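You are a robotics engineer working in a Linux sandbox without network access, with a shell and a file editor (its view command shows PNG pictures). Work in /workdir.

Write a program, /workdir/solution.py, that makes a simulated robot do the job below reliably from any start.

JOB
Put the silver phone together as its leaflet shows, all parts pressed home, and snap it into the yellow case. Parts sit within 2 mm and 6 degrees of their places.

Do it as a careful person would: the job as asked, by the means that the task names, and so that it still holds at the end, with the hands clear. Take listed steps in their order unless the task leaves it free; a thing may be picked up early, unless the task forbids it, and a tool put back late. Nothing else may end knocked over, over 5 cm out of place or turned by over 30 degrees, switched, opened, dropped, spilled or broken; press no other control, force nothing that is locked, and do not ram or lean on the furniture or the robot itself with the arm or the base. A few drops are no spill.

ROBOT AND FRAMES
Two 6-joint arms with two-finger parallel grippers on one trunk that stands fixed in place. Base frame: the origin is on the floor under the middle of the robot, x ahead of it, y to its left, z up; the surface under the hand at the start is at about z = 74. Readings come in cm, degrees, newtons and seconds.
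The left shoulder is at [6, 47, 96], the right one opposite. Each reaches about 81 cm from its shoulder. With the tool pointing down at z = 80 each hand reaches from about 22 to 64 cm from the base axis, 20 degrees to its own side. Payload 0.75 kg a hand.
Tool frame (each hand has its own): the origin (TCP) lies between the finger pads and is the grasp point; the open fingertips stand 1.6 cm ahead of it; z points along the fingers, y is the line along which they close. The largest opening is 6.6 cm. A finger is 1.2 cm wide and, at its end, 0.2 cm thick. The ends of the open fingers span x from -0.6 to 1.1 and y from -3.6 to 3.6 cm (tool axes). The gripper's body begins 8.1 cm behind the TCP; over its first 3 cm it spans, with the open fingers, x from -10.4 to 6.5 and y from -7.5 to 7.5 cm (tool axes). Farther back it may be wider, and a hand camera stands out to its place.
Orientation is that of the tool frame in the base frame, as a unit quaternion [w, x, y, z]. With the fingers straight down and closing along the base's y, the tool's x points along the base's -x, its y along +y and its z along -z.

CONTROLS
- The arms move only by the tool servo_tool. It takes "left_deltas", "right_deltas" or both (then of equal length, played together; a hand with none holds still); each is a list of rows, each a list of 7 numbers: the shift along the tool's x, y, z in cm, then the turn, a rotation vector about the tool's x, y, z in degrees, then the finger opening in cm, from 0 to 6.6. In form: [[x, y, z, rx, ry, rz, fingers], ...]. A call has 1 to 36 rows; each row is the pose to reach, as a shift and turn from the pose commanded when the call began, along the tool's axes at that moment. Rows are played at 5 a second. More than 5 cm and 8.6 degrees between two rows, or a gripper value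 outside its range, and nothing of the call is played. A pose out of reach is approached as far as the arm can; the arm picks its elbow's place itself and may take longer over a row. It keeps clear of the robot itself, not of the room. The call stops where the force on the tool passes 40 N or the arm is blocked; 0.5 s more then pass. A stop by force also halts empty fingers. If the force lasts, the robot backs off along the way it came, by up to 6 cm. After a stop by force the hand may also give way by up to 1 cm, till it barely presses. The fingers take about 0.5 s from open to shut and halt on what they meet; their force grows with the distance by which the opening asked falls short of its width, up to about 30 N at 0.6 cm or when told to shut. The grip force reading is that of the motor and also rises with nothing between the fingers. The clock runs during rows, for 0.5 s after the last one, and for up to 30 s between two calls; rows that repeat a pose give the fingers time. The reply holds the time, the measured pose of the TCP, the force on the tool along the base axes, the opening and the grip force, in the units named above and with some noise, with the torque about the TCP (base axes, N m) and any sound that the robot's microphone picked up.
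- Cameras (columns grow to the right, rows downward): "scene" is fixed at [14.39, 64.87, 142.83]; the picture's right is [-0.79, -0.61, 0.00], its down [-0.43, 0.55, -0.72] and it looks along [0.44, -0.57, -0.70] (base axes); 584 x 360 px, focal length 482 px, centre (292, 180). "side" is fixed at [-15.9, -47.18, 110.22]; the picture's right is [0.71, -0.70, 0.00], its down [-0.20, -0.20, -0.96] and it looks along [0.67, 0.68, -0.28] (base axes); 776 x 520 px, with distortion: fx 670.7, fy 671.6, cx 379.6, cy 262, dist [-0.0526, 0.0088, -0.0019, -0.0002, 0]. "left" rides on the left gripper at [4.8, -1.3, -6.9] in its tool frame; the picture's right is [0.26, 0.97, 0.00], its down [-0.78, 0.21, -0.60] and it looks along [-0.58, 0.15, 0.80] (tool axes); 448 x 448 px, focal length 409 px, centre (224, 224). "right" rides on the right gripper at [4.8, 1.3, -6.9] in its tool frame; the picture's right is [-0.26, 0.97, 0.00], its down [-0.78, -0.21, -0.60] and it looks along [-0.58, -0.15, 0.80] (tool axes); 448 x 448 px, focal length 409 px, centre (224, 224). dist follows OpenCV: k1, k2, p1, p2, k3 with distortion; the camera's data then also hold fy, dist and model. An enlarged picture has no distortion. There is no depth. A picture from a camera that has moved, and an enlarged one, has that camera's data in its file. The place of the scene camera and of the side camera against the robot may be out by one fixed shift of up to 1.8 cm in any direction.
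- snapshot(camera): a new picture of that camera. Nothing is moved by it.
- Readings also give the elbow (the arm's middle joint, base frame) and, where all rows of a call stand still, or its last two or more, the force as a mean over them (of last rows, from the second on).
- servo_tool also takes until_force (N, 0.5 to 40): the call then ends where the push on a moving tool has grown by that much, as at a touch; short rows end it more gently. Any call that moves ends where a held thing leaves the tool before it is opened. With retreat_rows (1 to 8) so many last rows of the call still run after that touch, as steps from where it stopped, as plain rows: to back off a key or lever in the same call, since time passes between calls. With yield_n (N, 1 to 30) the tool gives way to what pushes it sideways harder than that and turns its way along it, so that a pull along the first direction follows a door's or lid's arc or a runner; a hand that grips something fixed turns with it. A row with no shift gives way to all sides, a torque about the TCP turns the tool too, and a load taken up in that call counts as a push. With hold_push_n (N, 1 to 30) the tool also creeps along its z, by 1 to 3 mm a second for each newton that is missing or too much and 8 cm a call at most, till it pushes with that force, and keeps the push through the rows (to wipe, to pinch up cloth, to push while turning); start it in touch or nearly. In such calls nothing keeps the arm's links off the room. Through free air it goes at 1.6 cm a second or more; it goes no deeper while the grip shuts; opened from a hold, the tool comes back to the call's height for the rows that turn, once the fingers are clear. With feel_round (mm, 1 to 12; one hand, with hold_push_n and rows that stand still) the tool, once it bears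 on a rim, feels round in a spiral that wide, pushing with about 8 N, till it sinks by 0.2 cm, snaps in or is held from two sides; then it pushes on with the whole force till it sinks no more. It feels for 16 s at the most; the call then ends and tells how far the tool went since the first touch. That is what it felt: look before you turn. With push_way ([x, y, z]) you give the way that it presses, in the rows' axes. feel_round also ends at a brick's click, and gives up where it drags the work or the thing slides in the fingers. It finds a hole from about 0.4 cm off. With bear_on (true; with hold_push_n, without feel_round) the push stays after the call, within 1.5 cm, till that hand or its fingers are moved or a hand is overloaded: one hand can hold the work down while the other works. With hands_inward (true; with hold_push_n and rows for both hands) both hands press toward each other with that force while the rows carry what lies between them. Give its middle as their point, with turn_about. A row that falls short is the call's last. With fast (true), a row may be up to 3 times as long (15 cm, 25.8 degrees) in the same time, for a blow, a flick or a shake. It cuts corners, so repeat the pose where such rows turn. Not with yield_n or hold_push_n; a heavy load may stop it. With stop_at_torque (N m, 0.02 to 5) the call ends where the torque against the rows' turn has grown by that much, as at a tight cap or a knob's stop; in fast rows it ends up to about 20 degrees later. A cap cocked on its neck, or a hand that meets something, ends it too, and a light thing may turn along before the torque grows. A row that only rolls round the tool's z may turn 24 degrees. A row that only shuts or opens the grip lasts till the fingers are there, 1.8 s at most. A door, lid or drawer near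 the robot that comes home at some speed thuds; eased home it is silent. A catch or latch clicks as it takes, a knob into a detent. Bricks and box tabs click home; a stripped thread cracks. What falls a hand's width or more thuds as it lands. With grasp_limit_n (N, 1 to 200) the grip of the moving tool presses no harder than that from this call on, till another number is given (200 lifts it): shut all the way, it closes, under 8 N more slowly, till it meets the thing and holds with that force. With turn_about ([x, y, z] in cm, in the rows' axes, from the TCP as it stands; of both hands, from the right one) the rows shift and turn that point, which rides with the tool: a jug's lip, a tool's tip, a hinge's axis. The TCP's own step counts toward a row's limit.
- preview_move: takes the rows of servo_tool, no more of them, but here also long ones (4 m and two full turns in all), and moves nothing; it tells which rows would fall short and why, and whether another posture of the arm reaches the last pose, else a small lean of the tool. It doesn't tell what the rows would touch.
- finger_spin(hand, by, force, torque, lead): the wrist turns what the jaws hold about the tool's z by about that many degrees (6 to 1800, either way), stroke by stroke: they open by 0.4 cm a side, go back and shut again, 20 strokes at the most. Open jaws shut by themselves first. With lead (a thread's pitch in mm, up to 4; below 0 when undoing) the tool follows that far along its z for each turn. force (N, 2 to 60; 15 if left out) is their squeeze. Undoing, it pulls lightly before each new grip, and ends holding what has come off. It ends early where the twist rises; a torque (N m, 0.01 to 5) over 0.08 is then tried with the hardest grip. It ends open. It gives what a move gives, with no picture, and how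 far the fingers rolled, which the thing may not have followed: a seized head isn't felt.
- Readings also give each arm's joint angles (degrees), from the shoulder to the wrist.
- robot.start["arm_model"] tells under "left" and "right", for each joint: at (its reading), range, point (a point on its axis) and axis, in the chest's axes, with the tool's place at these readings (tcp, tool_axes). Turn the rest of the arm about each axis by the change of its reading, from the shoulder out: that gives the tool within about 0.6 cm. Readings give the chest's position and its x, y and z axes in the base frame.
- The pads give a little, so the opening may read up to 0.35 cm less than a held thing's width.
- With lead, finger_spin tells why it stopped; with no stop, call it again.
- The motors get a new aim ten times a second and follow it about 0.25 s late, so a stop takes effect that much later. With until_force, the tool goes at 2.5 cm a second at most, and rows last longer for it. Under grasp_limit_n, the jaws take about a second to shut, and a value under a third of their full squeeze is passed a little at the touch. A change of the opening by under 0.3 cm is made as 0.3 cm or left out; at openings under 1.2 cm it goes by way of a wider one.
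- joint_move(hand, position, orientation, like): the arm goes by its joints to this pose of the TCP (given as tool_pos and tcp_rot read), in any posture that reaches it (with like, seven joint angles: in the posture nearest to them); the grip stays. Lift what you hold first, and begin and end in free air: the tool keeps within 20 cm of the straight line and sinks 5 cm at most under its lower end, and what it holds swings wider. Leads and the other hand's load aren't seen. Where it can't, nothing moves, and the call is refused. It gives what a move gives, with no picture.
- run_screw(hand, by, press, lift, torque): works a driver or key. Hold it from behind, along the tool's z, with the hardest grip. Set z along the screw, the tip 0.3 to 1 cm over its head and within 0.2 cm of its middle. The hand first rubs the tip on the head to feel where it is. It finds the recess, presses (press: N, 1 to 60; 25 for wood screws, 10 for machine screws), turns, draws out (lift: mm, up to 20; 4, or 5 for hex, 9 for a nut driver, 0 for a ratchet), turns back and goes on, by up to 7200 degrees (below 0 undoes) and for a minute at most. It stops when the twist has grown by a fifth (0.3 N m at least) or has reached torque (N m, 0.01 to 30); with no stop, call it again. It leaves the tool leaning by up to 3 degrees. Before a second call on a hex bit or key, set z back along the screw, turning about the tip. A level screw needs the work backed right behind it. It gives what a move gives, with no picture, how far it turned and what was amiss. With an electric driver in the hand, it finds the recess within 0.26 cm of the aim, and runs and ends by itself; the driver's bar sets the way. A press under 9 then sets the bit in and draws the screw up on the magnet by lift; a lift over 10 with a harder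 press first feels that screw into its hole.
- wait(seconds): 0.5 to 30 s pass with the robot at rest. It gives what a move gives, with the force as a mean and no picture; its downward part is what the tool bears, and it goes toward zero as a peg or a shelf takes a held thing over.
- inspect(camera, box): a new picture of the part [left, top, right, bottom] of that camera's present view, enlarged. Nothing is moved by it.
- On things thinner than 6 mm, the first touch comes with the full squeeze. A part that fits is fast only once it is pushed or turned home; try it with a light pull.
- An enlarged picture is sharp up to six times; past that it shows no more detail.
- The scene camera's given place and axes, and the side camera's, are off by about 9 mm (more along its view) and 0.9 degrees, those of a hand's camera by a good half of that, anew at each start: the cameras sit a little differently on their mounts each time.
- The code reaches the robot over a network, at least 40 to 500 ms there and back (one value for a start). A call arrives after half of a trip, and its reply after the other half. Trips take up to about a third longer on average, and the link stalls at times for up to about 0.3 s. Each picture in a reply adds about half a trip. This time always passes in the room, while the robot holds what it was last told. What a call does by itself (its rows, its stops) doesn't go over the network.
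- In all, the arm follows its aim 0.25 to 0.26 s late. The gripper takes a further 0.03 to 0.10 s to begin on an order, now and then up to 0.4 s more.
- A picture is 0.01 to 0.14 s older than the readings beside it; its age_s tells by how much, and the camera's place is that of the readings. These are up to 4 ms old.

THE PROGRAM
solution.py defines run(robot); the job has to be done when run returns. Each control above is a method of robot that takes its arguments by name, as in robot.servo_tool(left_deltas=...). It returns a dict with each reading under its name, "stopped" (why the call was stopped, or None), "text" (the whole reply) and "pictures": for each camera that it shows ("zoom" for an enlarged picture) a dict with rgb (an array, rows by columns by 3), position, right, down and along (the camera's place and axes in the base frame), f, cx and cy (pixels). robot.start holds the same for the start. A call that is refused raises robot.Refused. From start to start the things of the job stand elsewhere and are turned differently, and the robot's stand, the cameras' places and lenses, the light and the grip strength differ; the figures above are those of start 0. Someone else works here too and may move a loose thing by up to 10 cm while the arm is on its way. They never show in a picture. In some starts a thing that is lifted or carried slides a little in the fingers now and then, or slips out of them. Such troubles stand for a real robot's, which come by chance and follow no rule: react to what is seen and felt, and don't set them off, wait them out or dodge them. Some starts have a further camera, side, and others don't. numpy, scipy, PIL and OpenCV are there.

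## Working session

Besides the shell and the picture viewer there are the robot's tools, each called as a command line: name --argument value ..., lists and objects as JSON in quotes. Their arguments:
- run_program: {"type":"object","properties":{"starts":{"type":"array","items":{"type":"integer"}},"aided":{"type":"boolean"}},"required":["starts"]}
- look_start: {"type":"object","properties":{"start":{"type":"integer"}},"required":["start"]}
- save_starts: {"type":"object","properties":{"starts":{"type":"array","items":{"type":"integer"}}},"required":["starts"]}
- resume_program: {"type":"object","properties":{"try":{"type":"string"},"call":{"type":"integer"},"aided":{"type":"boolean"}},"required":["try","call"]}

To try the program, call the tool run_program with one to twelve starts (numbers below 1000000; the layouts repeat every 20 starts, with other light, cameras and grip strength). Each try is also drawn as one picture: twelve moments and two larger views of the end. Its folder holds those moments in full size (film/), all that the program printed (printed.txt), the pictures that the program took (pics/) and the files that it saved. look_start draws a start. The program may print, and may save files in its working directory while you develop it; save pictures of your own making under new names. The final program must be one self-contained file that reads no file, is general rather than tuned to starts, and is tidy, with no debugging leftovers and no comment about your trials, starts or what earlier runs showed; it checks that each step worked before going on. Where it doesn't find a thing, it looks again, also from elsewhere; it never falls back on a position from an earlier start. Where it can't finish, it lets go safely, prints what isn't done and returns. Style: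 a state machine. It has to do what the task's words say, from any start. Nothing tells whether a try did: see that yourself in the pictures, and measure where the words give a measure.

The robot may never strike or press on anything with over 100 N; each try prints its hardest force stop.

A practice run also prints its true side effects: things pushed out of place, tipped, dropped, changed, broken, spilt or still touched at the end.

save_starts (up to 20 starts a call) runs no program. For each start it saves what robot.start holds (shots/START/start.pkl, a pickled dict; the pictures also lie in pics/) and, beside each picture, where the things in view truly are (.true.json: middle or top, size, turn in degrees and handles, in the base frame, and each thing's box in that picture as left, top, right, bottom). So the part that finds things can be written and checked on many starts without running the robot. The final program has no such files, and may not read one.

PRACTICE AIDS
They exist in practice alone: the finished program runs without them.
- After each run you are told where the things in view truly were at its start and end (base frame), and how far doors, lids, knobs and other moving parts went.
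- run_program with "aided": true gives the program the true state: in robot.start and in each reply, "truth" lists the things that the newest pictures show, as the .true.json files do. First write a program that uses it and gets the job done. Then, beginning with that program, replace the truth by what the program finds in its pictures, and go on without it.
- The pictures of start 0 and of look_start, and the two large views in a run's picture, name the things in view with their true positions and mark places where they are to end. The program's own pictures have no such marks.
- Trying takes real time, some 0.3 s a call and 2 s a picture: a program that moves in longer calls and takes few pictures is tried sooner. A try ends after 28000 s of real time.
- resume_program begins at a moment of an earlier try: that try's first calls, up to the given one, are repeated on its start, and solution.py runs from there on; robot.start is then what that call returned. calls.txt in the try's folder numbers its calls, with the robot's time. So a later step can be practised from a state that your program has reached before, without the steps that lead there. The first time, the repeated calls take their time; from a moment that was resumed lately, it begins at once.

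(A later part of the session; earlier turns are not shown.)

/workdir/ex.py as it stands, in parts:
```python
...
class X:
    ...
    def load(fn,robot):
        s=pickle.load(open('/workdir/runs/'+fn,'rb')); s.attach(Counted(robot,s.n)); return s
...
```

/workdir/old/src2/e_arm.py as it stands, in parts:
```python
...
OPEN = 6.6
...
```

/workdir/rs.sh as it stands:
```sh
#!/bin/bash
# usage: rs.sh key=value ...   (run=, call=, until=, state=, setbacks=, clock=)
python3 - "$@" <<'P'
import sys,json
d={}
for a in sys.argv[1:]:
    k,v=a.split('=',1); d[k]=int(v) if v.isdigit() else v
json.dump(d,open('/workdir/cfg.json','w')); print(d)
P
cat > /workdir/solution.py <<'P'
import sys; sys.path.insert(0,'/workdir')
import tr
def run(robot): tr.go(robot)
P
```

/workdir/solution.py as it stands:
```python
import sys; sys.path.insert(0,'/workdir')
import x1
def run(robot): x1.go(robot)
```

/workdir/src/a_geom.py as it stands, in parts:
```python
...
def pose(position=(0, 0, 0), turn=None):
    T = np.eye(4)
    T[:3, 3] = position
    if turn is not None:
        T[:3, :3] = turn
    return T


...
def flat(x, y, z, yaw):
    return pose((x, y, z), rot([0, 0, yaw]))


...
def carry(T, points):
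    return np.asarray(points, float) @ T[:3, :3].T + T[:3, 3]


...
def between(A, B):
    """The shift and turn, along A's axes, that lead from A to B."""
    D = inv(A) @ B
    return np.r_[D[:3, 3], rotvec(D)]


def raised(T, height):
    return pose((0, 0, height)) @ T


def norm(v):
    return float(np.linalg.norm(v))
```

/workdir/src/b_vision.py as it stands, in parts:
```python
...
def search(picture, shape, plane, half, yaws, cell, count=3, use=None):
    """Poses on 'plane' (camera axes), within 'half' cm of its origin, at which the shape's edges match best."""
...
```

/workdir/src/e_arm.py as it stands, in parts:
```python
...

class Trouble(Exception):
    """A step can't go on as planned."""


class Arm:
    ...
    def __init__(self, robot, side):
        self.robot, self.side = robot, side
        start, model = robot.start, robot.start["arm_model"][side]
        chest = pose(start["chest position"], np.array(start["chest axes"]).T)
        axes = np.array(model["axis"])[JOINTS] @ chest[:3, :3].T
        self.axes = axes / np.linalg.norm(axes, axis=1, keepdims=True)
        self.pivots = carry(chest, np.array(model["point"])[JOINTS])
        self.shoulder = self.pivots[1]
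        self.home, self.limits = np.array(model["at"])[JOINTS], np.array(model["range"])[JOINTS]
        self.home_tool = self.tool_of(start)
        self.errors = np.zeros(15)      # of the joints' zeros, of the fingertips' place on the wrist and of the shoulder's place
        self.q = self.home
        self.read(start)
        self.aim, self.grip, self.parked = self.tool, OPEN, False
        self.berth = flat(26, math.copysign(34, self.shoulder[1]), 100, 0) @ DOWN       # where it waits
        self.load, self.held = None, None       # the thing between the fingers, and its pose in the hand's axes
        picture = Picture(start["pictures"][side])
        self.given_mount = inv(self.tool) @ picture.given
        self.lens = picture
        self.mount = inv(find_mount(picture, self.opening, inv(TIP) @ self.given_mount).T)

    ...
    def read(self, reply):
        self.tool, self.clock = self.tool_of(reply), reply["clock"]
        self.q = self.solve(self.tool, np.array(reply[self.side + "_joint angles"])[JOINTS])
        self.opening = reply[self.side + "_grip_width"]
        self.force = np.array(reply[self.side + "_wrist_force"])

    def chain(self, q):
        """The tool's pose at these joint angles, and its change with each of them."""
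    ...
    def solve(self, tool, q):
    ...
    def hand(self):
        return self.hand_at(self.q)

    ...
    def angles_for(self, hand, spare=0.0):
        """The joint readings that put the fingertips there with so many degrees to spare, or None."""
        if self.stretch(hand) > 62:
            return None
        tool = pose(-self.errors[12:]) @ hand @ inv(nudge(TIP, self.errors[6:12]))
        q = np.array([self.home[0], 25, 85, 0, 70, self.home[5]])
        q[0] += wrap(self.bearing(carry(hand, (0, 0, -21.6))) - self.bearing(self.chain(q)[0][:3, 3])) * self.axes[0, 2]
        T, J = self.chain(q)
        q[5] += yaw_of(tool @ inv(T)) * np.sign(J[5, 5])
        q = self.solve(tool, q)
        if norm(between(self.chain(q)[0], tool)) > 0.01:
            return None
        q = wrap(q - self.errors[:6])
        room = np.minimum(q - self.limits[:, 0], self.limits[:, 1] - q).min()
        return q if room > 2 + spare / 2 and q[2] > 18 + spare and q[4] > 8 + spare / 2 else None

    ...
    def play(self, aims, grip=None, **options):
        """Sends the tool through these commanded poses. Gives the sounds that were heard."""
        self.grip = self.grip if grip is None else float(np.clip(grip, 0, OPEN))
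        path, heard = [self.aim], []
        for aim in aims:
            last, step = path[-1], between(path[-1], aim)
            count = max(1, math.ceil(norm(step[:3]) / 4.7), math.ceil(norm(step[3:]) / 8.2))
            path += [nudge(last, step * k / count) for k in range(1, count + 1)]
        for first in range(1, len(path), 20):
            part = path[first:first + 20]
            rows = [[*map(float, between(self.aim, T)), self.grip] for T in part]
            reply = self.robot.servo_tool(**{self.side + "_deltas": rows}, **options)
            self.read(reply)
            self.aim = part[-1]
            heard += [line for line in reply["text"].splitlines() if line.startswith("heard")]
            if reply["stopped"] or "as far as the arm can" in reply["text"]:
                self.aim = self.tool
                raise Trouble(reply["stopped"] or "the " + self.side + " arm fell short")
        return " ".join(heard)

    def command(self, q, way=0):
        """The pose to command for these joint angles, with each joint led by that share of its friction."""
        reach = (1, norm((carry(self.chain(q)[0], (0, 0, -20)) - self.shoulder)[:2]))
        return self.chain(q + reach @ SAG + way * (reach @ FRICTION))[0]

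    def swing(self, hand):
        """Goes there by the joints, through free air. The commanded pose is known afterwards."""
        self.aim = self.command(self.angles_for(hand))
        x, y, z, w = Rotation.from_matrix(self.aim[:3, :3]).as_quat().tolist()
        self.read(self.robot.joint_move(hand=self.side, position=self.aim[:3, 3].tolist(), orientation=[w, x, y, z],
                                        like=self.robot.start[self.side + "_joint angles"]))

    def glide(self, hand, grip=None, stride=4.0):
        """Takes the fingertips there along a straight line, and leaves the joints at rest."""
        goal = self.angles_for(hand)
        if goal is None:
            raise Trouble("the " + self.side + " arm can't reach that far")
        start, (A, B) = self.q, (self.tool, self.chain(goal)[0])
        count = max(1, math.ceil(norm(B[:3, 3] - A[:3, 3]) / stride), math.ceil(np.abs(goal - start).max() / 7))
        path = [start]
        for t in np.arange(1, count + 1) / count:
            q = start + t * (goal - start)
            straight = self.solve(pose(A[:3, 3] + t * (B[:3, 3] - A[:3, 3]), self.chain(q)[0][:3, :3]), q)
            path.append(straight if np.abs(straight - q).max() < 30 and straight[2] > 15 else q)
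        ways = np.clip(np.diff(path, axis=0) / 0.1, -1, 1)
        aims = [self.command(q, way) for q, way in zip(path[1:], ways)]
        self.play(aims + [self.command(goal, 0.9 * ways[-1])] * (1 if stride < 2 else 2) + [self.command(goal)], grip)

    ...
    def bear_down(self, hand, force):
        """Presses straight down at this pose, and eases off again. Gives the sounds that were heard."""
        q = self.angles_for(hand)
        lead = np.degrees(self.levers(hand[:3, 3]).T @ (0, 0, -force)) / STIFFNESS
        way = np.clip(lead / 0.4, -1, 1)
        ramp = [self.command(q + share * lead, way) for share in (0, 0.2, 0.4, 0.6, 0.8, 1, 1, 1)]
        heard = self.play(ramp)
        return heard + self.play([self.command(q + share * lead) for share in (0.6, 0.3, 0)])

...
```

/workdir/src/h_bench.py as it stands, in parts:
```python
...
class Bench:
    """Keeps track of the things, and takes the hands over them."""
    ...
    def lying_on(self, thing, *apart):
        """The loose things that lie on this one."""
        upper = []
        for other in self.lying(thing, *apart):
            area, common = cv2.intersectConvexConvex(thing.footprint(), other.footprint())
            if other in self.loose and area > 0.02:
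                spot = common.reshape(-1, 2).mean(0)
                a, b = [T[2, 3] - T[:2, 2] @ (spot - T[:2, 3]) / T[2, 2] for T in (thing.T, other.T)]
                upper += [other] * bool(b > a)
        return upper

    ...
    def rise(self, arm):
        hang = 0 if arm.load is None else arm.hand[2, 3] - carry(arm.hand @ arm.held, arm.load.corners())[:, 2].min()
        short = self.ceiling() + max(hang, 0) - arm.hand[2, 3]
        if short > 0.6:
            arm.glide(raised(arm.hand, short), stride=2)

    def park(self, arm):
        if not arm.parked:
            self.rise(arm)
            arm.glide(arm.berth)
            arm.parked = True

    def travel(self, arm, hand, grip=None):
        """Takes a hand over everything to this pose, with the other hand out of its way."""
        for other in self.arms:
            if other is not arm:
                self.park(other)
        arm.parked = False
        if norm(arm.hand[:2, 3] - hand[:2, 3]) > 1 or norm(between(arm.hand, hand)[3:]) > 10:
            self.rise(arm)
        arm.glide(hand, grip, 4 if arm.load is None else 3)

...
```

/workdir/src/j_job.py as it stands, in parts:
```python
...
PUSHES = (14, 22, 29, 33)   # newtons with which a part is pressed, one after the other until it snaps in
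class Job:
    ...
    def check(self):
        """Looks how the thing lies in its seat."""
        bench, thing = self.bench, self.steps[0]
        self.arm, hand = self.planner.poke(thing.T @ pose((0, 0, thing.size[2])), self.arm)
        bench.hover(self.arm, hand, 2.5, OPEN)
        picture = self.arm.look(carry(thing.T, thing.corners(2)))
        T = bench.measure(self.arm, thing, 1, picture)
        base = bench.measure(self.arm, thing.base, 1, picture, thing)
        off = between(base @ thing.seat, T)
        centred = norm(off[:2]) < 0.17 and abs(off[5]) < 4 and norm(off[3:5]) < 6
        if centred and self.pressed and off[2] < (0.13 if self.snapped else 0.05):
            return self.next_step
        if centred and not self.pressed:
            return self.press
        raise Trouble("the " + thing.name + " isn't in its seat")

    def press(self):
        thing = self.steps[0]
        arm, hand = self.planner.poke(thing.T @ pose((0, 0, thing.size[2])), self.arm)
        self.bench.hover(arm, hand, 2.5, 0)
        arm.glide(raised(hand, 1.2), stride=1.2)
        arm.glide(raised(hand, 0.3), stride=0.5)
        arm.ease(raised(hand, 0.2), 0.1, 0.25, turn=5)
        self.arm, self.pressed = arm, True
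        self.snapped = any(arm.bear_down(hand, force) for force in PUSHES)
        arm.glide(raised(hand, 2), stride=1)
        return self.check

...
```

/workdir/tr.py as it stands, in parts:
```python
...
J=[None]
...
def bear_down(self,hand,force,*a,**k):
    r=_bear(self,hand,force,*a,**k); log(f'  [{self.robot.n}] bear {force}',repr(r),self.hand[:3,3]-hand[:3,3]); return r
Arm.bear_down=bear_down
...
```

run_program --starts '[12]' --aided true

```text
start 12: the program ran to its end; ended at 11 s after 25 calls; force stops 0; side effects: none; picture: runs/032_start12/film.png
truly, at the start (base frame, cm): yellow phone case middle [44.7, 6.7, 74.4], turned -85.0 degrees; earpiece speaker middle [31.2, 35.9, 75.5], turned -21.0 degrees; square loudspeaker middle [32.3, -12.4, 75.5], turned -120.0 degrees; vibration motor middle [30.6, -17.6, 75.5], turned -28.0 degrees; silver phone frame middle [32.8, 7.4, 74.3], turned -91.0 degrees; green logic board middle [34.9, 23.3, 75.4], turned -111.0 degrees; steel shield lid middle [38.2, 27.9, 75.4], turned -97.0 degrees; camera module middle [39.6, 32.7, 75.5], turned -120.0 degrees; blue charging board middle [34.0, -7.1, 75.5], turned -100.0 degrees; slim red battery middle [24.4, 14.8, 74.2], turned -143.0 degrees; black touch screen middle [40.4, -15.0, 75.4], turned -111.0 degrees; square parts board middle [33.1, 29.3, 74.6], turned -111.0 degrees; square parts board middle [37.1, -13.9, 74.6], turned -108.0 degrees; smartphone leaflet middle [67.4, 17.1, 87.3], turned -74.0 degrees; green plug middle [42.2, 57.1, 74.5], turned -90.0 degrees; long parts board middle [49.3, -48.8, 74.6], turned -90.0 degrees
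truly, at the end (base frame, cm): yellow phone case middle [44.7, 6.7, 74.4], turned -85.0 degrees; earpiece speaker middle [31.2, 35.9, 75.5], turned -21.0 degrees; square loudspeaker middle [32.3, -12.4, 75.5], turned -120.0 degrees; vibration motor middle [30.6, -17.6, 75.5], turned -28.0 degrees; silver phone frame middle [32.8, 7.4, 74.3], turned -91.0 degrees; green logic board middle [34.9, 23.3, 75.4], turned -111.0 degrees; steel shield lid middle [38.2, 27.9, 75.4], turned -97.0 degrees; camera module middle [39.6, 32.7, 75.5], turned -120.0 degrees; blue charging board middle [34.0, -7.1, 75.5], turned -100.0 degrees; slim red battery middle [24.4, 14.8, 74.2], turned -143.0 degrees; black touch screen middle [40.4, -15.0, 75.4], turned -111.0 degrees; square parts board middle [33.1, 29.3, 74.6], turned -111.0 degrees; blue silicone pad middle [37.0, -48.8, 75.4], turned -88.0 degrees; square parts board middle [37.1, -13.9, 74.6], turned -108.0 degrees; open red phone middle [45.2, -48.8, 75.6], turned -93.0 degrees; green lead middle [30.9, 60.5, 74.2]
```

```bash
cd /workdir && wc runs/032_start12/log.txt; head -c 3500 runs/032_start12/log.txt
```

```text
  46 1127 5203 runs/032_start12/log.txt
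== 0 0
left hand would fall short: row 11, 12, 13, 14, 15, 16, 17, 18, 19, 20, 21, 22 (row 11: the arm would meet the robot's body; short by 0.4 cm and 0.0 degrees; no clear posture reaches the last pose from here)
== 0 45
left hand would fall short: row 11, 12, 13, 14, 15, 16, 17, 18, 19, 20, 21, 22 (row 11: the arm would meet the robot's body; short by 0.9 cm and 0.0 degrees; no clear posture reaches the last pose from here)
== 0 90
left hand would fall short: row 10, 11, 12, 13, 14, 15, 16, 17, 18, 19, 20, 21, 22 (row 10: the arm would meet the robot's body; short by 1.3 cm and 0.0 degrees; no clear posture reaches the last pose from here)
== 0 135
left hand would fall short: row 1, 2, 3, 4, 5, 6, 7, 8, 9, 10, 11, 12, 13, 14, 15, 16, 17, 18, 19, 20, 21, 22 (row 1: joint 6 at its end (1 is at the shoulder); short by 5.0 cm and 15.0 degrees; no clear posture reaches the last pose from here)
== 0 180
left hand would fall short: row 1, 2, 3, 4, 5, 6, 7, 8, 9, 10, 11, 12, 13, 14, 15, 16, 17, 18, 19, 20, 21, 22 (row 1: joint 6 at its end (1 is at the shoulder); short by 14.0 cm and 57.0 degrees; no clear posture reaches the last pose from here)
== 0 -135
left hand would fall short: row 10, 11, 12, 13, 14, 15, 16, 17, 18, 19, 20, 21, 22 (row 10: the arm would meet the robot's body; short by 0.6 cm and 0.0 degrees; no clear posture reaches the last pose from here)
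== 0 -90
left hand would fall short: row 10, 11, 12, 13, 14, 15, 16, 17, 18, 19, 20, 21, 22 (row 10: the arm would meet the robot's body; short by 1.3 cm and 0.0 degrees; no clear posture reaches the last pose from here)
== 0 -45
left hand would fall short: row 11, 12, 13, 14, 15, 16, 17, 18, 19, 20, 21, 22 (row 11: the arm would meet the robot's body; short by 0.9 cm and 0.0 degrees; no clear posture reaches the last pose from here)
== 12 0
left hand would fall short: row 12, 13, 14, 15, 16, 17, 18, 19, 20, 21, 22 (row 12: the arm would meet the robot's body; short by 1.3 cm and 0.0 degrees; no clear posture reaches the last pose from here)
== 12 45
left hand would fall short: row 11, 12, 13, 14, 15, 16, 17, 18, 19, 20, 21, 22 (row 11: the arm would meet the robot's body; short by 0.9 cm and 0.0 degrees; no clear posture reaches the last pose from here)
== 12 90
left hand would fall short: row 10, 11, 12, 13, 14, 15, 16, 17, 18, 19, 20, 21, 22 (row 10: the arm would meet the robot's body; short by 1.3 cm and 0.0 degrees; no clear posture reaches the last pose from here)
== 12 180
left hand would fall short: row 1, 2, 3, 4, 5, 6, 7, 8, 9, 10, 11, 12, 13, 14, 15, 16, 17, 18, 19, 20, 21, 22 (row 1: joint 6 at its end (1 is at the shoulder); short by 10.0 cm and 52.0 degrees; no clear posture reaches the last pose from here)
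== 12 -135
left hand would fall short: row 10, 11, 12, 13, 14, 15, 16, 17, 18, 19, 20, 21, 22 (row 10: the arm would meet the robot's body; short by 0.6 cm and 0.0 degrees; no clear posture reaches the last pose from here)
== 12 -90
left hand would fall short: row 10, 11, 12, 13, 14, 15, 16, 17, 18, 19, 20, 21, 22 (row 10: the arm would meet the robot's body; short by 1.3 cm and 0.0 degrees; no clear posture reaches the last pose from here)
== 12 -45
left hand would fall short: row 11, 12, 13, 14, 15, 16, 17, 18, 19, 20, 21, 22 (row 11: the arm would meet the robot's body; short by 0.9 cm and 0.0 degrees; no clear posture reaches the last pose from here)
== 24 0
left hand would fall short: row 11, 12, 13, 14, 15, 16, 17, 18, 19, 20, 21, 22 (row 11: the arm would m
```

```bash
cd /workdir && grep -A1 "== 24" runs/032_start12/log.txt | grep -v "^--" | sed 's/.*(row/(row/' | cut -c1-90 | paste - - ; cat > x1.py <<'E'
from tr import *
import re
def go(robot):
    b=Bench(robot)
    for arm in b.arms: arm.swing(arm.berth)
    for arm in b.arms:
      sg=np.sign(arm.shoulder[1])
      for y,z in ((10,74.3),(10,79),(10,88),(35,74.3)) if sg>0 else ((10,74.3),):
       for yaw in (0,-90*sg,-150*sg,60*sg):
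        for lean in ((0,0),(0,-20),(0,20),(15,0)) if z<75 and y<20 else ((0,0),):
         H=[pose((x,y*sg,z),rot([*lean,0]))@flat(0,0,0,yaw)@DOWN for x in [36]+list(range(32,11,-1))]
         rows=[[*map(float,between(arm.aim,h@inv(TIP))),3.0] for h in H]
         try: r=robot.preview_move(**{arm.side+'_deltas':rows})
         except robot.Refused as e: print('ref',e); continue
         m=re.search(r'\(row (\d+): (.*); short by ([\d.]+)',r['text'])
         open('log.txt','a').write(f'{arm.side} {y} {z} {yaw} {lean} '+(f"{34-int(m[1])+float(m[3]):.1f} {m[2]}" if m else 'ok')+'\n')
E
```

```text
== 24 0	(row 11: the arm would meet the robot's body; short by 0.4 cm and 0.0 degrees; no clear po
== 24 45	(row 11: the arm would meet the robot's body; short by 0.8 cm and 0.0 degrees; no clear po
== 24 90	(row 10: the arm would meet the robot's body; short by 1.3 cm and 0.0 degrees; no clear po
== 24 135	(row 5: joint 6 at its end (1 is at the shoulder); short by 1.2 cm and 1.0 degrees; no cle
== 24 180	(row 1: joint 6 at its end (1 is at the shoulder); short by 6.6 cm and 40.0 degrees; no cl
== 24 -135	(row 10: the arm would meet the robot's body; short by 0.6 cm and 0.0 degrees; no clear po
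== 24 -90	(row 10: the arm would meet the robot's body; short by 1.3 cm and 0.0 degrees; no clear po
== 24 -45	(row 11: the arm would meet the robot's body; short by 1.0 cm and 0.0 degrees; no clear po
```

run_program --starts '[12,5]' --aided true

```text
start 12: the program ran to its end; ended at 17 s after 46 calls; force stops 0; side effects: none; picture: runs/033_start12/film.png
truly, at the start (base frame, cm): yellow phone case middle [44.7, 6.7, 74.4], turned -85.0 degrees; earpiece speaker middle [31.2, 35.9, 75.5], turned -21.0 degrees; square loudspeaker middle [32.3, -12.4, 75.5], turned -120.0 degrees; vibration motor middle [30.6, -17.6, 75.5], turned -28.0 degrees; silver phone frame middle [32.8, 7.4, 74.3], turned -91.0 degrees; green logic board middle [34.9, 23.3, 75.4], turned -111.0 degrees; steel shield lid middle [38.2, 27.9, 75.4], turned -97.0 degrees; camera module middle [39.6, 32.7, 75.5], turned -120.0 degrees; blue charging board middle [34.0, -7.1, 75.5], turned -100.0 degrees; slim red battery middle [24.4, 14.8, 74.2], turned -143.0 degrees; black touch screen middle [40.4, -15.0, 75.4], turned -111.0 degrees; square parts board middle [33.1, 29.3, 74.6], turned -111.0 degrees; square parts board middle [37.1, -13.9, 74.6], turned -108.0 degrees; smartphone leaflet middle [67.4, 17.1, 87.3], turned -74.0 degrees; green plug middle [42.2, 57.1, 74.5], turned -90.0 degrees; long parts board middle [49.3, -48.8, 74.6], turned -90.0 degrees
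truly, at the end (base frame, cm): yellow phone case middle [44.7, 6.7, 74.4], turned -85.0 degrees; earpiece speaker middle [31.2, 35.9, 75.5], turned -21.0 degrees; square loudspeaker middle [32.3, -12.4, 75.5], turned -120.0 degrees; vibration motor middle [30.6, -17.6, 75.5], turned -28.0 degrees; silver phone frame middle [32.8, 7.4, 74.3], turned -91.0 degrees; green logic board middle [34.9, 23.3, 75.4], turned -111.0 degrees; steel shield lid middle [38.2, 27.9, 75.4], turned -97.0 degrees; camera module middle [39.6, 32.7, 75.5], turned -120.0 degrees; blue charging board middle [34.0, -7.1, 75.5], turned -100.0 degrees; slim red battery middle [24.4, 14.8, 74.2], turned -143.0 degrees; black touch screen middle [40.4, -15.0, 75.4], turned -111.0 degrees; square parts board middle [33.1, 29.3, 74.6], turned -111.0 degrees; blue silicone pad middle [37.0, -48.8, 75.4], turned -88.0 degrees; square parts board middle [37.1, -13.9, 74.6], turned -108.0 degrees; open red phone middle [45.2, -48.8, 75.6], turned -93.0 degrees; green lead middle [30.9, 60.5, 74.2]

start 5: the program ran to its end; ended at 9 s after 46 calls; force stops 0; side effects: none; picture: runs/033_start5/film.png
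truly, at the start (base frame, cm): yellow phone case middle [56.6, -5.9, 74.4], turned -89.0 degrees; earpiece speaker middle [46.4, 24.8, 75.5], turned -7.0 degrees; square loudspeaker middle [48.2, -24.3, 75.5], turned -120.0 degrees; vibration motor middle [46.5, -29.5, 75.5], turned -28.0 degrees; silver phone frame middle [43.5, -5.2, 74.3], turned -110.0 degrees; green logic board middle [53.1, 13.4, 75.4], turned -97.0 degrees; steel shield lid middle [55.2, 18.7, 75.4], turned -83.0 degrees; camera module middle [55.4, 23.7, 75.5], turned -106.0 degrees; blue charging board middle [50.0, -19.1, 75.5], turned -100.0 degrees; slim red battery middle [36.1, 11.1, 74.2], turned -158.0 degrees; black touch screen middle [56.3, -26.9, 75.4], turned -111.0 degrees; square parts board middle [53.0, -25.8, 74.6], turned -108.0 degrees; square parts board middle [49.9, 18.9, 74.6], turned -97.0 degrees
truly, at the end (base frame, cm): yellow phone case middle [56.6, -5.9, 74.4], turned -89.0 degrees; earpiece speaker middle [46.4, 24.8, 75.5], turned -7.0 degrees; square loudspeaker middle [48.2, -24.3, 75.5], turned -120.0 degrees; vibration motor middle [46.5, -29.5, 75.5], turned -28.0 degrees; silver phone frame middle [43.5, -5.2, 74.3], turned -110.0 degrees; green logic board middle [53.1, 13.4, 75.4], turned -97.0 degrees; steel shield lid middle [55.2, 18.7, 75.4], turned -83.0 degrees; camera module middle [55.4, 23.7, 75.5], turned -106.0 degrees; blue charging board middle [50.0, -19.1, 75.5], turned -100.0 degrees; slim red battery middle [36.1, 11.1, 74.2], turned -158.0 degrees; black touch screen middle [56.3, -26.9, 75.4], turned -111.0 degrees; green lead middle [40.9, 45.5, 74.2]; green plug middle [52.2, 42.1, 74.5], turned -90.0 degrees; square parts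 board middle [49.9, 18.9, 74.6], turned -97.0 degrees; square parts board middle [53.0, -25.8, 74.6], turned -108.0 degrees; green plug middle [52.2, 48.9, 74.5], turned -90.0 degrees
```

```bash
cd /workdir && paste <(sed 's/the arm would meet the robot.s body//' runs/033_start12/log.txt | cut -c1-50) <(awk '{print $7}' runs/033_start5/log.txt)
```

```text
left 10 74.3 0 (0, 0) 23.3 	23.3
left 10 74.3 0 (0, -20) 27.0 	27.0
left 10 74.3 0 (0, 20) 17.9 	17.9
left 10 74.3 0 (15, 0) 23.8 	23.8
left 10 74.3 -90.0 (0, 0) 25.3 	25.3
left 10 74.3 -90.0 (0, -20) 28.7 	28.7
left 10 74.3 -90.0 (0, 20) 21.5 	21.5
left 10 74.3 -90.0 (15, 0) 25.3 	25.3
left 10 74.3 -150.0 (0, 0) 23.4 	23.4
left 10 74.3 -150.0 (0, -20) 32.7 	32.7
left 10 74.3 -150.0 (0, 20) 20.7 	20.7
left 10 74.3 -150.0 (15, 0) 26.8 	26.8
left 10 74.3 60.0 (0, 0) 24.8 	24.8
left 10 74.3 60.0 (0, -20) 28.4 	28.4
left 10 74.3 60.0 (0, 20) 21.7 	21.7
left 10 74.3 60.0 (15, 0) 24.4 	24.4
left 10 79 0 (0, 0) 19.2 	19.2
left 10 79 -90.0 (0, 0) 23.2 	23.2
left 10 79 -150.0 (0, 0) 22.4 	22.4
left 10 79 60.0 (0, 0) 23.1 	23.1
left 10 88 0 (0, 0) ok	ok
left 10 88 -90.0 (0, 0) ok	ok
left 10 88 -150.0 (0, 0) ok	ok
left 10 88 60.0 (0, 0) ok	ok
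left 35 74.3 0 (0, 0) 23.4 	23.4
left 35 74.3 -90.0 (0, 0) 25.3 	25.3
left 35 74.3 -150.0 (0, 0) 23.4 	23.4
left 35 74.3 60.0 (0, 0) 24.8 	24.8
right 10 74.3 0 (0, 0) 23.3 	23.3
right 10 74.3 0 (0, -20) 27.0 	27.0
right 10 74.3 0 (0, 20) 17.9 	17.9
right 10 74.3 0 (15, 0) 23.4 	23.4
right 10 74.3 90.0 (0, 0) 25.3 	25.3
right 10 74.3 90.0 (0, -20) 28.7 	28.7
right 10 74.3 90.0 (0, 20) 21.5 	21.5
right 10 74.3 90.0 (15, 0) 25.3 	25.3
right 10 74.3 150.0 (0, 0) 23.4 	23.4
right 10 74.3 150.0 (0, -20) 32.7 	32.7
right 10 74.3 150.0 (0, 20) 20.7 	20.7
right 10 74.3 150.0 (15, 0) 23.5 	23.5
right 10 74.3 -60.0 (0, 0) 24.8 	24.8
right 10 74.3 -60.0 (0, -20) 28.4 	28.4
right 10 74.3 -60.0 (0, 20) 21.7 	21.7
right 10 74.3 -60.0 (15, 0) 24.8 	24.8
```

```bash
cd /workdir
python3 - <<'P'
import re
def sub(f,a,b,n=1):
    s=open(f).read(); assert s.count(a)>=1,(f,a); open(f,'w').write(s.replace(a,b,n))
f='src/e_arm.py'
sub(f,"""

class Trouble(Exception):""","""TRUNK_FRONT, TRUNK_TOP = 17.3, 92       # the robot keeps these points of its gripper (tool axes) out of its trunk
GRIPPER = np.array([(x, y * side, z) for side in (1, -1) for x, y, z in
                    [(6.4, 3, -8.9), (2.5, 8, -8.9), (-2.5, 8, -8.9), (-6.2, 3, -8.9), (-10.4, 2, -15)]])


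def off_trunk(tool):
    points = carry(tool, GRIPPER)
    return np.maximum(points[:, 0] - TRUNK_FRONT, points[:, 2] - TRUNK_TOP).min()


class Trouble(Exception):""")
sub(f,"return q if room > 2 + spare / 2 and q[2] > 18 + spare and q[4] > 8 + spare / 2 else None",
"free = room > 2 + spare / 2 and q[2] > 18 + spare and q[4] > 8 + spare / 2\n        return q if free and off_trunk(self.chain(q)[0]) > 0.4 + spare / 15 else None")
sub(f,"""            straight = self.solve(pose(A[:3, 3] + t * (B[:3, 3] - A[:3, 3]), self.chain(q)[0][:3, :3]), q)
""","""            tool = pose(A[:3, 3] + t * (B[:3, 3] - A[:3, 3]), self.chain(q)[0][:3, :3])
            while t < 1 and off_trunk(tool) < 0.6:
                tool[0, 3] += 0.2
            straight = self.solve(tool, q)
""")
sub(f,"self.aim, self.grip, self.parked = self.tool, OPEN, False","self.aim, self.aim_known, self.grip, self.parked = self.tool, False, OPEN, False")
sub(f,"                self.aim = self.tool\n","                self.aim, self.aim_known = self.tool, False\n")
sub(f,"""like=self.robot.start[self.side + "_joint angles"]))
""","""like=self.robot.start[self.side + "_joint angles"]))
        self.aim_known = True
""")
f='src/h_bench.py'
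sub(f,"""            arm.glide(raised(arm.hand, short), stride=2)
""","""            arm.glide(raised(arm.hand, short), stride=2)
        if not arm.aim_known:
            arm.swing(raised(arm.hand, 2))
""")
sub(f,"""        if norm(arm.hand[:2, 3] - hand[:2, 3]) > 1 or norm""","""        if not arm.aim_known or norm(arm.hand[:2, 3] - hand[:2, 3]) > 1 or norm""")
sub(f,"""            self.rise(arm)
            arm.swing(arm.berth)
            arm.parked = True
""","""            self.park(arm)
""")
sub(f,"upper += [other] * bool(b > a)","upper += [other] * bool(b - a > math.copysign(0.22, other.size.max() - thing.size.max()))")
f='src/j_job.py'
sub(f,"norm(off[3:5]) < 6","norm(off[3:5]) < 12")
sub(f,"if centred and self.pressed and off[2] < (0.13 if self.snapped else 0.05):","if centred and self.pressed and self.snapped:")
P
cat > patch.py <<'E'
for a in job.bench.arms:
    if not hasattr(a,'aim_known'): a.aim_known=True
E
./rs.sh run=031_start5 call=181 setbacks=1 clock=900
```

```text
{'run': '031_start5', 'call': 181, 'setbacks': 1, 'clock': 900}
```

resume_program --try "031_start5" --call 181 --aided true

```text
start 5: the program ran to its end; ended at 265 s after 16 calls; force stops 0; side effects: none; picture: runs/034_start5/film.png
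truly, at the start (base frame, cm): yellow phone case middle [56.6, -5.9, 74.4], turned -89.0 degrees; earpiece speaker middle [46.4, 24.8, 75.5], turned -7.0 degrees; square loudspeaker middle [48.2, -24.3, 75.5], turned -120.0 degrees; vibration motor middle [46.5, -29.5, 75.5], turned -28.0 degrees; silver phone frame middle [43.5, -5.2, 74.3], turned -110.0 degrees; green logic board middle [53.1, 13.4, 75.4], turned -97.0 degrees; steel shield lid middle [55.2, 18.7, 75.4], turned -83.0 degrees; camera module middle [55.4, 23.7, 75.5], turned -106.0 degrees; blue charging board middle [50.0, -19.1, 75.5], turned -100.0 degrees; slim red battery middle [36.1, 11.1, 74.2], turned -158.0 degrees; black touch screen middle [56.3, -26.9, 75.4], turned -111.0 degrees; square parts board middle [53.0, -25.8, 74.6], turned -108.0 degrees; square parts board middle [49.9, 18.9, 74.6], turned -97.0 degrees
truly, at the end (base frame, cm): yellow phone case middle [56.6, -5.9, 74.4], turned -89.0 degrees; earpiece speaker middle [33.8, 3.8, 74.3], turned -71.0 degrees; square loudspeaker middle [48.2, -24.3, 75.5], turned -120.0 degrees; vibration motor middle [46.5, -29.5, 75.5], turned -28.0 degrees; silver phone frame middle [36.7, -0.7, 74.3], turned -70.0 degrees; green logic board middle [35.7, 2.1, 74.3], turned -70.0 degrees; steel shield lid middle [35.6, 2.0, 74.5], turned -71.0 degrees; camera module middle [55.4, 23.7, 75.5], turned -106.0 degrees; blue charging board middle [50.0, -19.1, 75.5], turned -100.0 degrees; slim red battery middle [36.1, 11.1, 74.2], turned -158.0 degrees; black touch screen middle [56.3, -26.9, 75.4], turned -111.0 degrees; square parts board middle [49.9, 18.9, 74.6], turned -97.0 degrees; square parts board middle [53.0, -25.8, 74.6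], turned -108.0 degrees; green lead middle [40.9, 45.5, 74.2]; green plug middle [52.2, 42.1, 74.5], turned -90.0 degrees
[197] check earpiece: Setback: the earpiece isn't in its seat
stopped by cfg
calls 197 pics 2 clock 265
```

```bash
cd /workdir && cut -c1-230 runs/034_start5/log.txt; python3 -c "
import pickle,numpy as np
np.set_printoptions(precision=2,suppress=True,linewidth=200)
for r in pickle.load(open('runs/034_start5/rec.pkl','rb')): print(r['n'],r['who'],r['force'],r['tool'][:3,3])
"; cat shots/5/pics/000_scene.true.json | head -c 1500
```

```text
[181] t=242 CHECK earpiece
  [183] see earpiece s0.91 v1.00 (34.06,3.72,74.25) yaw -70.6 tilt 6.4 moved [-0.03 -0.04  0.16  3.26 -5.41 -0.39] true [33.8, 3.8] z[74.1, 74.7] yaw -71.0 tilt 5
  [183] see frame s0.91 v0.50 (36.97,-0.70,74.02) yaw -70.2 tilt 0.1 moved [-0.02 -0.03 -0.   -0.02  0.08  0.03] true [36.7, -0.7] z[74.0, 74.6] yaw -70.0 tilt 0
[183] t=244 PRESS earpiece
  [186] ease 0 calls [-0.09 -0.04 -0.06  0.03] -> [-0.09 -0.04 -0.06  0.03] 0.0
  [188] bear 14 '' [ 0.02  0.17 -0.06]
  [190] bear 22 '' [-0.02  0.19 -0.16]
  [192] bear 29 '' [-0.03  0.2  -0.15]
  [194] bear 33 '' [-0.04  0.19 -0.16]
[195] t=263 CHECK earpiece
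  [197] see earpiece s0.83 v1.00 (34.04,3.76,74.13) yaw -70.0 tilt 1.7 moved [-0.06 -0.02 -0.11 -1.93  4.56  0.6 ] true [33.8, 3.8] z[74.1, 74.5] yaw -71.0 tilt 0
  [197] see frame s0.89 v0.50 (36.95,-0.68,74.03) yaw -70.2 tilt 0.0 moved [-0.03 -0.02  0.01  0.03  0.03  0.01] true [36.7, -0.7] z[74.0, 74.6] yaw -70.0 tilt 0
  TROUBLE the earpiece isn't in its seat
182 glide [ 4.2 -6.5 -0.8] [34.22  3.5  79.33]
184 glide [ 2.1 -2.5 -1.7] [33.99  3.66 79.28]
185 glide [-3.1  4.5 -0.9] [33.99  3.69 77.21]
186 glide [ 4.5 -4.7 -1.5] [34.06  3.55 76.43]
187 bear_down [ 1.6 -2.8 15.1] [33.98  3.7  76.  ]
188 bear_down [ 0.4  1.4 -0.2] [34.    3.68 76.1 ]
189 bear_down [ 4.9 -6.8 27.1] [33.99  3.7  76.01]
190 bear_down [ 2.5 -3.1 -0.5] [33.96  3.69 76.01]
191 bear_down [ 2.5 -2.7 31.4] [33.98  3.7  76.02]
192 bear_down [-0.8  1.4 -1.4] [33.95  3.71 76.01]
193 bear_down [ 3.7 -5.7 37.4] [33.98  3.72 76.02]
194 bear_down [-0.1  0.8 -1.2] [33.94  3.69 76.01]
195 glide [-0.5  3.   0. ] [33.94  3.53 78.1 ]
196 glide [ 1.9 -2.9 -1.3] [34.01  3.43 79.38]
{"time_s": 0.0, "things": [{"name": "yellow phone case", "centre": [56.6, -5.9, 74.4], "size": [13.3, 6.4, 0.9], "yaw": -89.0, "tilt": 0, "foot_top_z": [74.0, 74.9], "box": [246, 159, 291, 209]}, {"name": "earpiece speaker", "centre": [46.4, 24.8, 75.5], "size": [1.4, 2.1, 0.4], "yaw": -7.0, "tilt": 0, "foot_top_z": [75.3, 75.7], "box": [249, 314, 261, 328]}, {"name": "square loudspeaker", "centre": [48.2, -24.3, 75.5], "size": [1.6, 1.6, 0.4], "yaw": -120.0, "tilt": 0, "foot_top_z": [75.3, 75.7], "box": [324, 132, 333, 139]}, {"name": "vibration motor", "centre": [46.5, -29.5, 75.5], "size": [1.6, 1.2, 0.4], "yaw": -28.0, "tilt": 0, "foot_top_z": [75.3, 75.7]}, {"name": "silver phone frame", "centre": [43.5, -5.2, 74.3], "size": [12.8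, 5.9, 0.6], "yaw": -110.0, "tilt": 0, "foot_top_z": [74.0, 74.6], "box": [295, 179, 348, 228]}, {"name": "green logic board", "centre": [53.1, 13.4, 75.4], "size": [2.2, 5.0, 0.3], "yaw": -97.0, "tilt": 0, "foot_top_z": [75.3, 75.6], "box": [235, 247, 261, 266]}, {"name": "steel shield lid", "centre": [55.2, 18.7, 75.4], "size": [1.9, 1.7, 0.1], "yaw": -83.0, "tilt": 0, "foot_top_z": [75.3, 75.4], "box": [222, 271, 233, 281]}, {"name": "camera module", "centre": [55.4, 23.7, 75.5], "size": [1.7, 2.2, 0.4], "yaw": -106.0, "tilt": 0, "foot_top_z": [75.3, 75.7], "box": [207, 292, 221, 306]}, {"name": "blue charging board", "centre": [50.0, -19.1, 75.5], "size": [1.6, 1.5, 0.4], "yaw": -100.0, "tilt": 0, "foot_top_z": [75.3, 75.7], "box": [311, 145
```

```bash
cd /workdir && cat > ed.py <<'E'
def sub(f,a,b,n=1):
    f='/workdir/src/'+f if '/' not in f else f
    s=open(f).read(); assert s.count(a)>=1,(f,a); open(f,'w').write(s.replace(a,b,n))
E
python3 - <<'P'
from ed import sub
sub('j_job.py',"if centred and self.pressed and self.snapped:","if centred and self.pressed and (self.snapped or off[2] < 0.07):")
P
head -3 runs/034_start5/calls.txt; tail -2 runs/034_start5/calls.txt; ./rs.sh run=034_start5 call=195 setbacks=1 clock=1200
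```

```text
1 2.4 s joint_move
2 3.8 s joint_move
3 7.4 s servo_tool
196 264.9 s servo_tool
197 265.0 s inspect
{'run': '034_start5', 'call': 195, 'setbacks': 1, 'clock': 1200}
```

resume_program --try "034_start5" --call 195 --aided true

```text
start 5: the program ran to its end; ended at 265 s after 2 calls; force stops 0; side effects: none; picture: runs/035_start5/film.png
truly, at the start (base frame, cm): yellow phone case middle [56.6, -5.9, 74.4], turned -89.0 degrees; earpiece speaker middle [46.4, 24.8, 75.5], turned -7.0 degrees; square loudspeaker middle [48.2, -24.3, 75.5], turned -120.0 degrees; vibration motor middle [46.5, -29.5, 75.5], turned -28.0 degrees; silver phone frame middle [43.5, -5.2, 74.3], turned -110.0 degrees; green logic board middle [53.1, 13.4, 75.4], turned -97.0 degrees; steel shield lid middle [55.2, 18.7, 75.4], turned -83.0 degrees; camera module middle [55.4, 23.7, 75.5], turned -106.0 degrees; blue charging board middle [50.0, -19.1, 75.5], turned -100.0 degrees; slim red battery middle [36.1, 11.1, 74.2], turned -158.0 degrees; black touch screen middle [56.3, -26.9, 75.4], turned -111.0 degrees; square parts board middle [53.0, -25.8, 74.6], turned -108.0 degrees; square parts board middle [49.9, 18.9, 74.6], turned -97.0 degrees
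truly, at the end (base frame, cm): yellow phone case middle [56.6, -5.9, 74.4], turned -89.0 degrees; earpiece speaker middle [33.8, 3.8, 74.3], turned -71.0 degrees; square loudspeaker middle [48.2, -24.3, 75.5], turned -120.0 degrees; vibration motor middle [46.5, -29.5, 75.5], turned -28.0 degrees; silver phone frame middle [36.7, -0.7, 74.3], turned -70.0 degrees; green logic board middle [35.7, 2.1, 74.3], turned -70.0 degrees; steel shield lid middle [35.6, 2.0, 74.5], turned -71.0 degrees; camera module middle [55.4, 23.7, 75.5], turned -106.0 degrees; blue charging board middle [50.0, -19.1, 75.5], turned -100.0 degrees; slim red battery middle [36.1, 11.1, 74.2], turned -158.0 degrees; black touch screen middle [56.3, -26.9, 75.4], turned -111.0 degrees; square parts board middle [49.9, 18.9, 74.6], turned -97.0 degrees; square parts board middle [53.0, -25.8, 74.6], turned -108.0 degrees; green lead middle [40.9, 45.5, 74.2]
[197] check earpiece: Setback: the earpiece isn't in its seat
stopped by cfg
calls 197 pics 1 clock 265
```

```bash
cd /workdir && cut -c1-230 runs/035_start5/log.txt; ls runs/035_start5/ runs/035_start5/pics; ls shots/5/pics | head -20
```

```text
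[195] t=263 CHECK earpiece
  [197] see earpiece s0.84 v1.00 (33.99,3.77,74.26) yaw -70.5 tilt 0.7 moved [-0.07 -0.05  0.02 -3.84  5.41  0.16] true [33.8, 3.8] z[74.1, 74.5] yaw -71.0 tilt 0
  [197] see frame s0.89 v0.50 (36.95,-0.72,74.04) yaw -70.2 tilt 0.1 moved [-0.   -0.03  0.02  0.01  0.04 -0.01] true [36.7, -0.7] z[74.0, 74.6] yaw -70.0 tilt 0
  TROUBLE the earpiece isn't in its seat
runs/035_start5/:
calls.txt
ck_195.pkl
ck_197.pkl
film
film.png
log.txt
pics
printed.txt
rec.pkl
s0195_check_earpiece.jpg
solution.py

runs/035_start5/pics:
231_zoom.json
231_zoom.png
000_left.json
000_left.png
000_left.true.json
000_right.json
000_right.png
000_right.true.json
000_scene.json
000_scene.png
000_scene.true.json
000_side.json
000_side.png
000_side.true.json
```

```bash
cd /workdir && python3 - <<'P'
from ed import sub
sub('e_arm.py','''Gives the sounds that were heard."""
        q = self.angles_for(hand)''','''Gives the sounds that were heard, and how low the fingers got."""
        q = self.angles_for(hand)''')
sub('e_arm.py','''        heard = self.play(ramp)
        return heard + self.play([self.command(q + share * lead) for share in (0.6, 0.3, 0)])''','''        heard, low = self.play(ramp), self.hand[2, 3]
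        return heard + self.play([self.command(q + share * lead) for share in (0.6, 0.3, 0)]), low''')
sub('j_job.py',"self.snapped = any(arm.bear_down(hand, force) for force in PUSHES)","""for force in PUSHES:
            self.snapped, self.low = arm.bear_down(hand, force)
            if self.snapped:
                break""")
sub('j_job.py',"(self.snapped or off[2] < 0.07)","(self.snapped or self.low < base[2, 3] + thing.seat[2, 3] + thing.size[2] + 0.1)")
sub('/workdir/tr.py',"""repr(r),self.hand[:3,3]-hand[:3,3]); return r""","""repr(r[0]),self.hand[:3,3]-hand[:3,3],'low-frame %.2f'%(r[1]-J[0].bench.frame.T[2,3]),self.robot.last[self.side+'_wrist_force']); return r""")
P
./rs.sh run=034_start5 call=183 setbacks=1 clock=1200
```

```text
{'run': '034_start5', 'call': 183, 'setbacks': 1, 'clock': 1200}
```

resume_program --try "034_start5" --call 183 --aided true

```text
start 5: the program ran to its end; ended at 398 s after 114 calls; force stops 0; side effects: sp motor is still touched; picture: runs/036_start5/film.png
truly, at the start (base frame, cm): yellow phone case middle [56.6, -5.9, 74.4], turned -89.0 degrees; earpiece speaker middle [46.4, 24.8, 75.5], turned -7.0 degrees; square loudspeaker middle [48.2, -24.3, 75.5], turned -120.0 degrees; vibration motor middle [46.5, -29.5, 75.5], turned -28.0 degrees; silver phone frame middle [43.5, -5.2, 74.3], turned -110.0 degrees; green logic board middle [53.1, 13.4, 75.4], turned -97.0 degrees; steel shield lid middle [55.2, 18.7, 75.4], turned -83.0 degrees; camera module middle [55.4, 23.7, 75.5], turned -106.0 degrees; blue charging board middle [50.0, -19.1, 75.5], turned -100.0 degrees; slim red battery middle [36.1, 11.1, 74.2], turned -158.0 degrees; black touch screen middle [56.3, -26.9, 75.4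], turned -111.0 degrees; square parts board middle [53.0, -25.8, 74.6], turned -108.0 degrees; square parts board middle [49.9, 18.9, 74.6], turned -97.0 degrees
truly, at the end (base frame, cm): yellow phone case middle [56.6, -5.9, 74.4], turned -89.0 degrees; earpiece speaker middle [33.7, 3.9, 74.3], turned -71.0 degrees; square loudspeaker middle [48.2, -24.3, 75.5], turned -120.0 degrees; vibration motor middle [36.8, -6.1, 74.7], turned -71.0 degrees; silver phone frame middle [36.7, -0.6, 74.3], turned -71.0 degrees; green logic board middle [35.7, 2.1, 74.3], turned -70.0 degrees; steel shield lid middle [35.6, 2.1, 74.5], turned -71.0 degrees; camera module middle [36.1, 4.7, 74.3], turned -71.0 degrees; blue charging board middle [38.2, -5.6, 74.3], turned -72.0 degrees; slim red battery middle [36.1, 11.1, 74.2], turned -158.0 degrees; black touch screen middle [56.3, -26.9, 75.4], turned -111.0 degrees; square parts board middle [53.0, -25.8, 74.6], turned -108.0 degrees; square parts board middle [49.9, 18.9, 74.6], turned -97.0 degrees; green lead middle [40.9, 45.5, 74.2]; green plug middle [52.2, 48.9, 74.5], turned -90.0 degrees; smartphone leaflet middle [78.3, -10.4, 87.3], turned -96.0 degrees
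Pressed home: earpiece
Pressed home: camera module
Pressed home: charging board
[297] lower motor: Setback: the phone isn't where it was
stopped by cfg
calls 297 pics 27 clock 398
```

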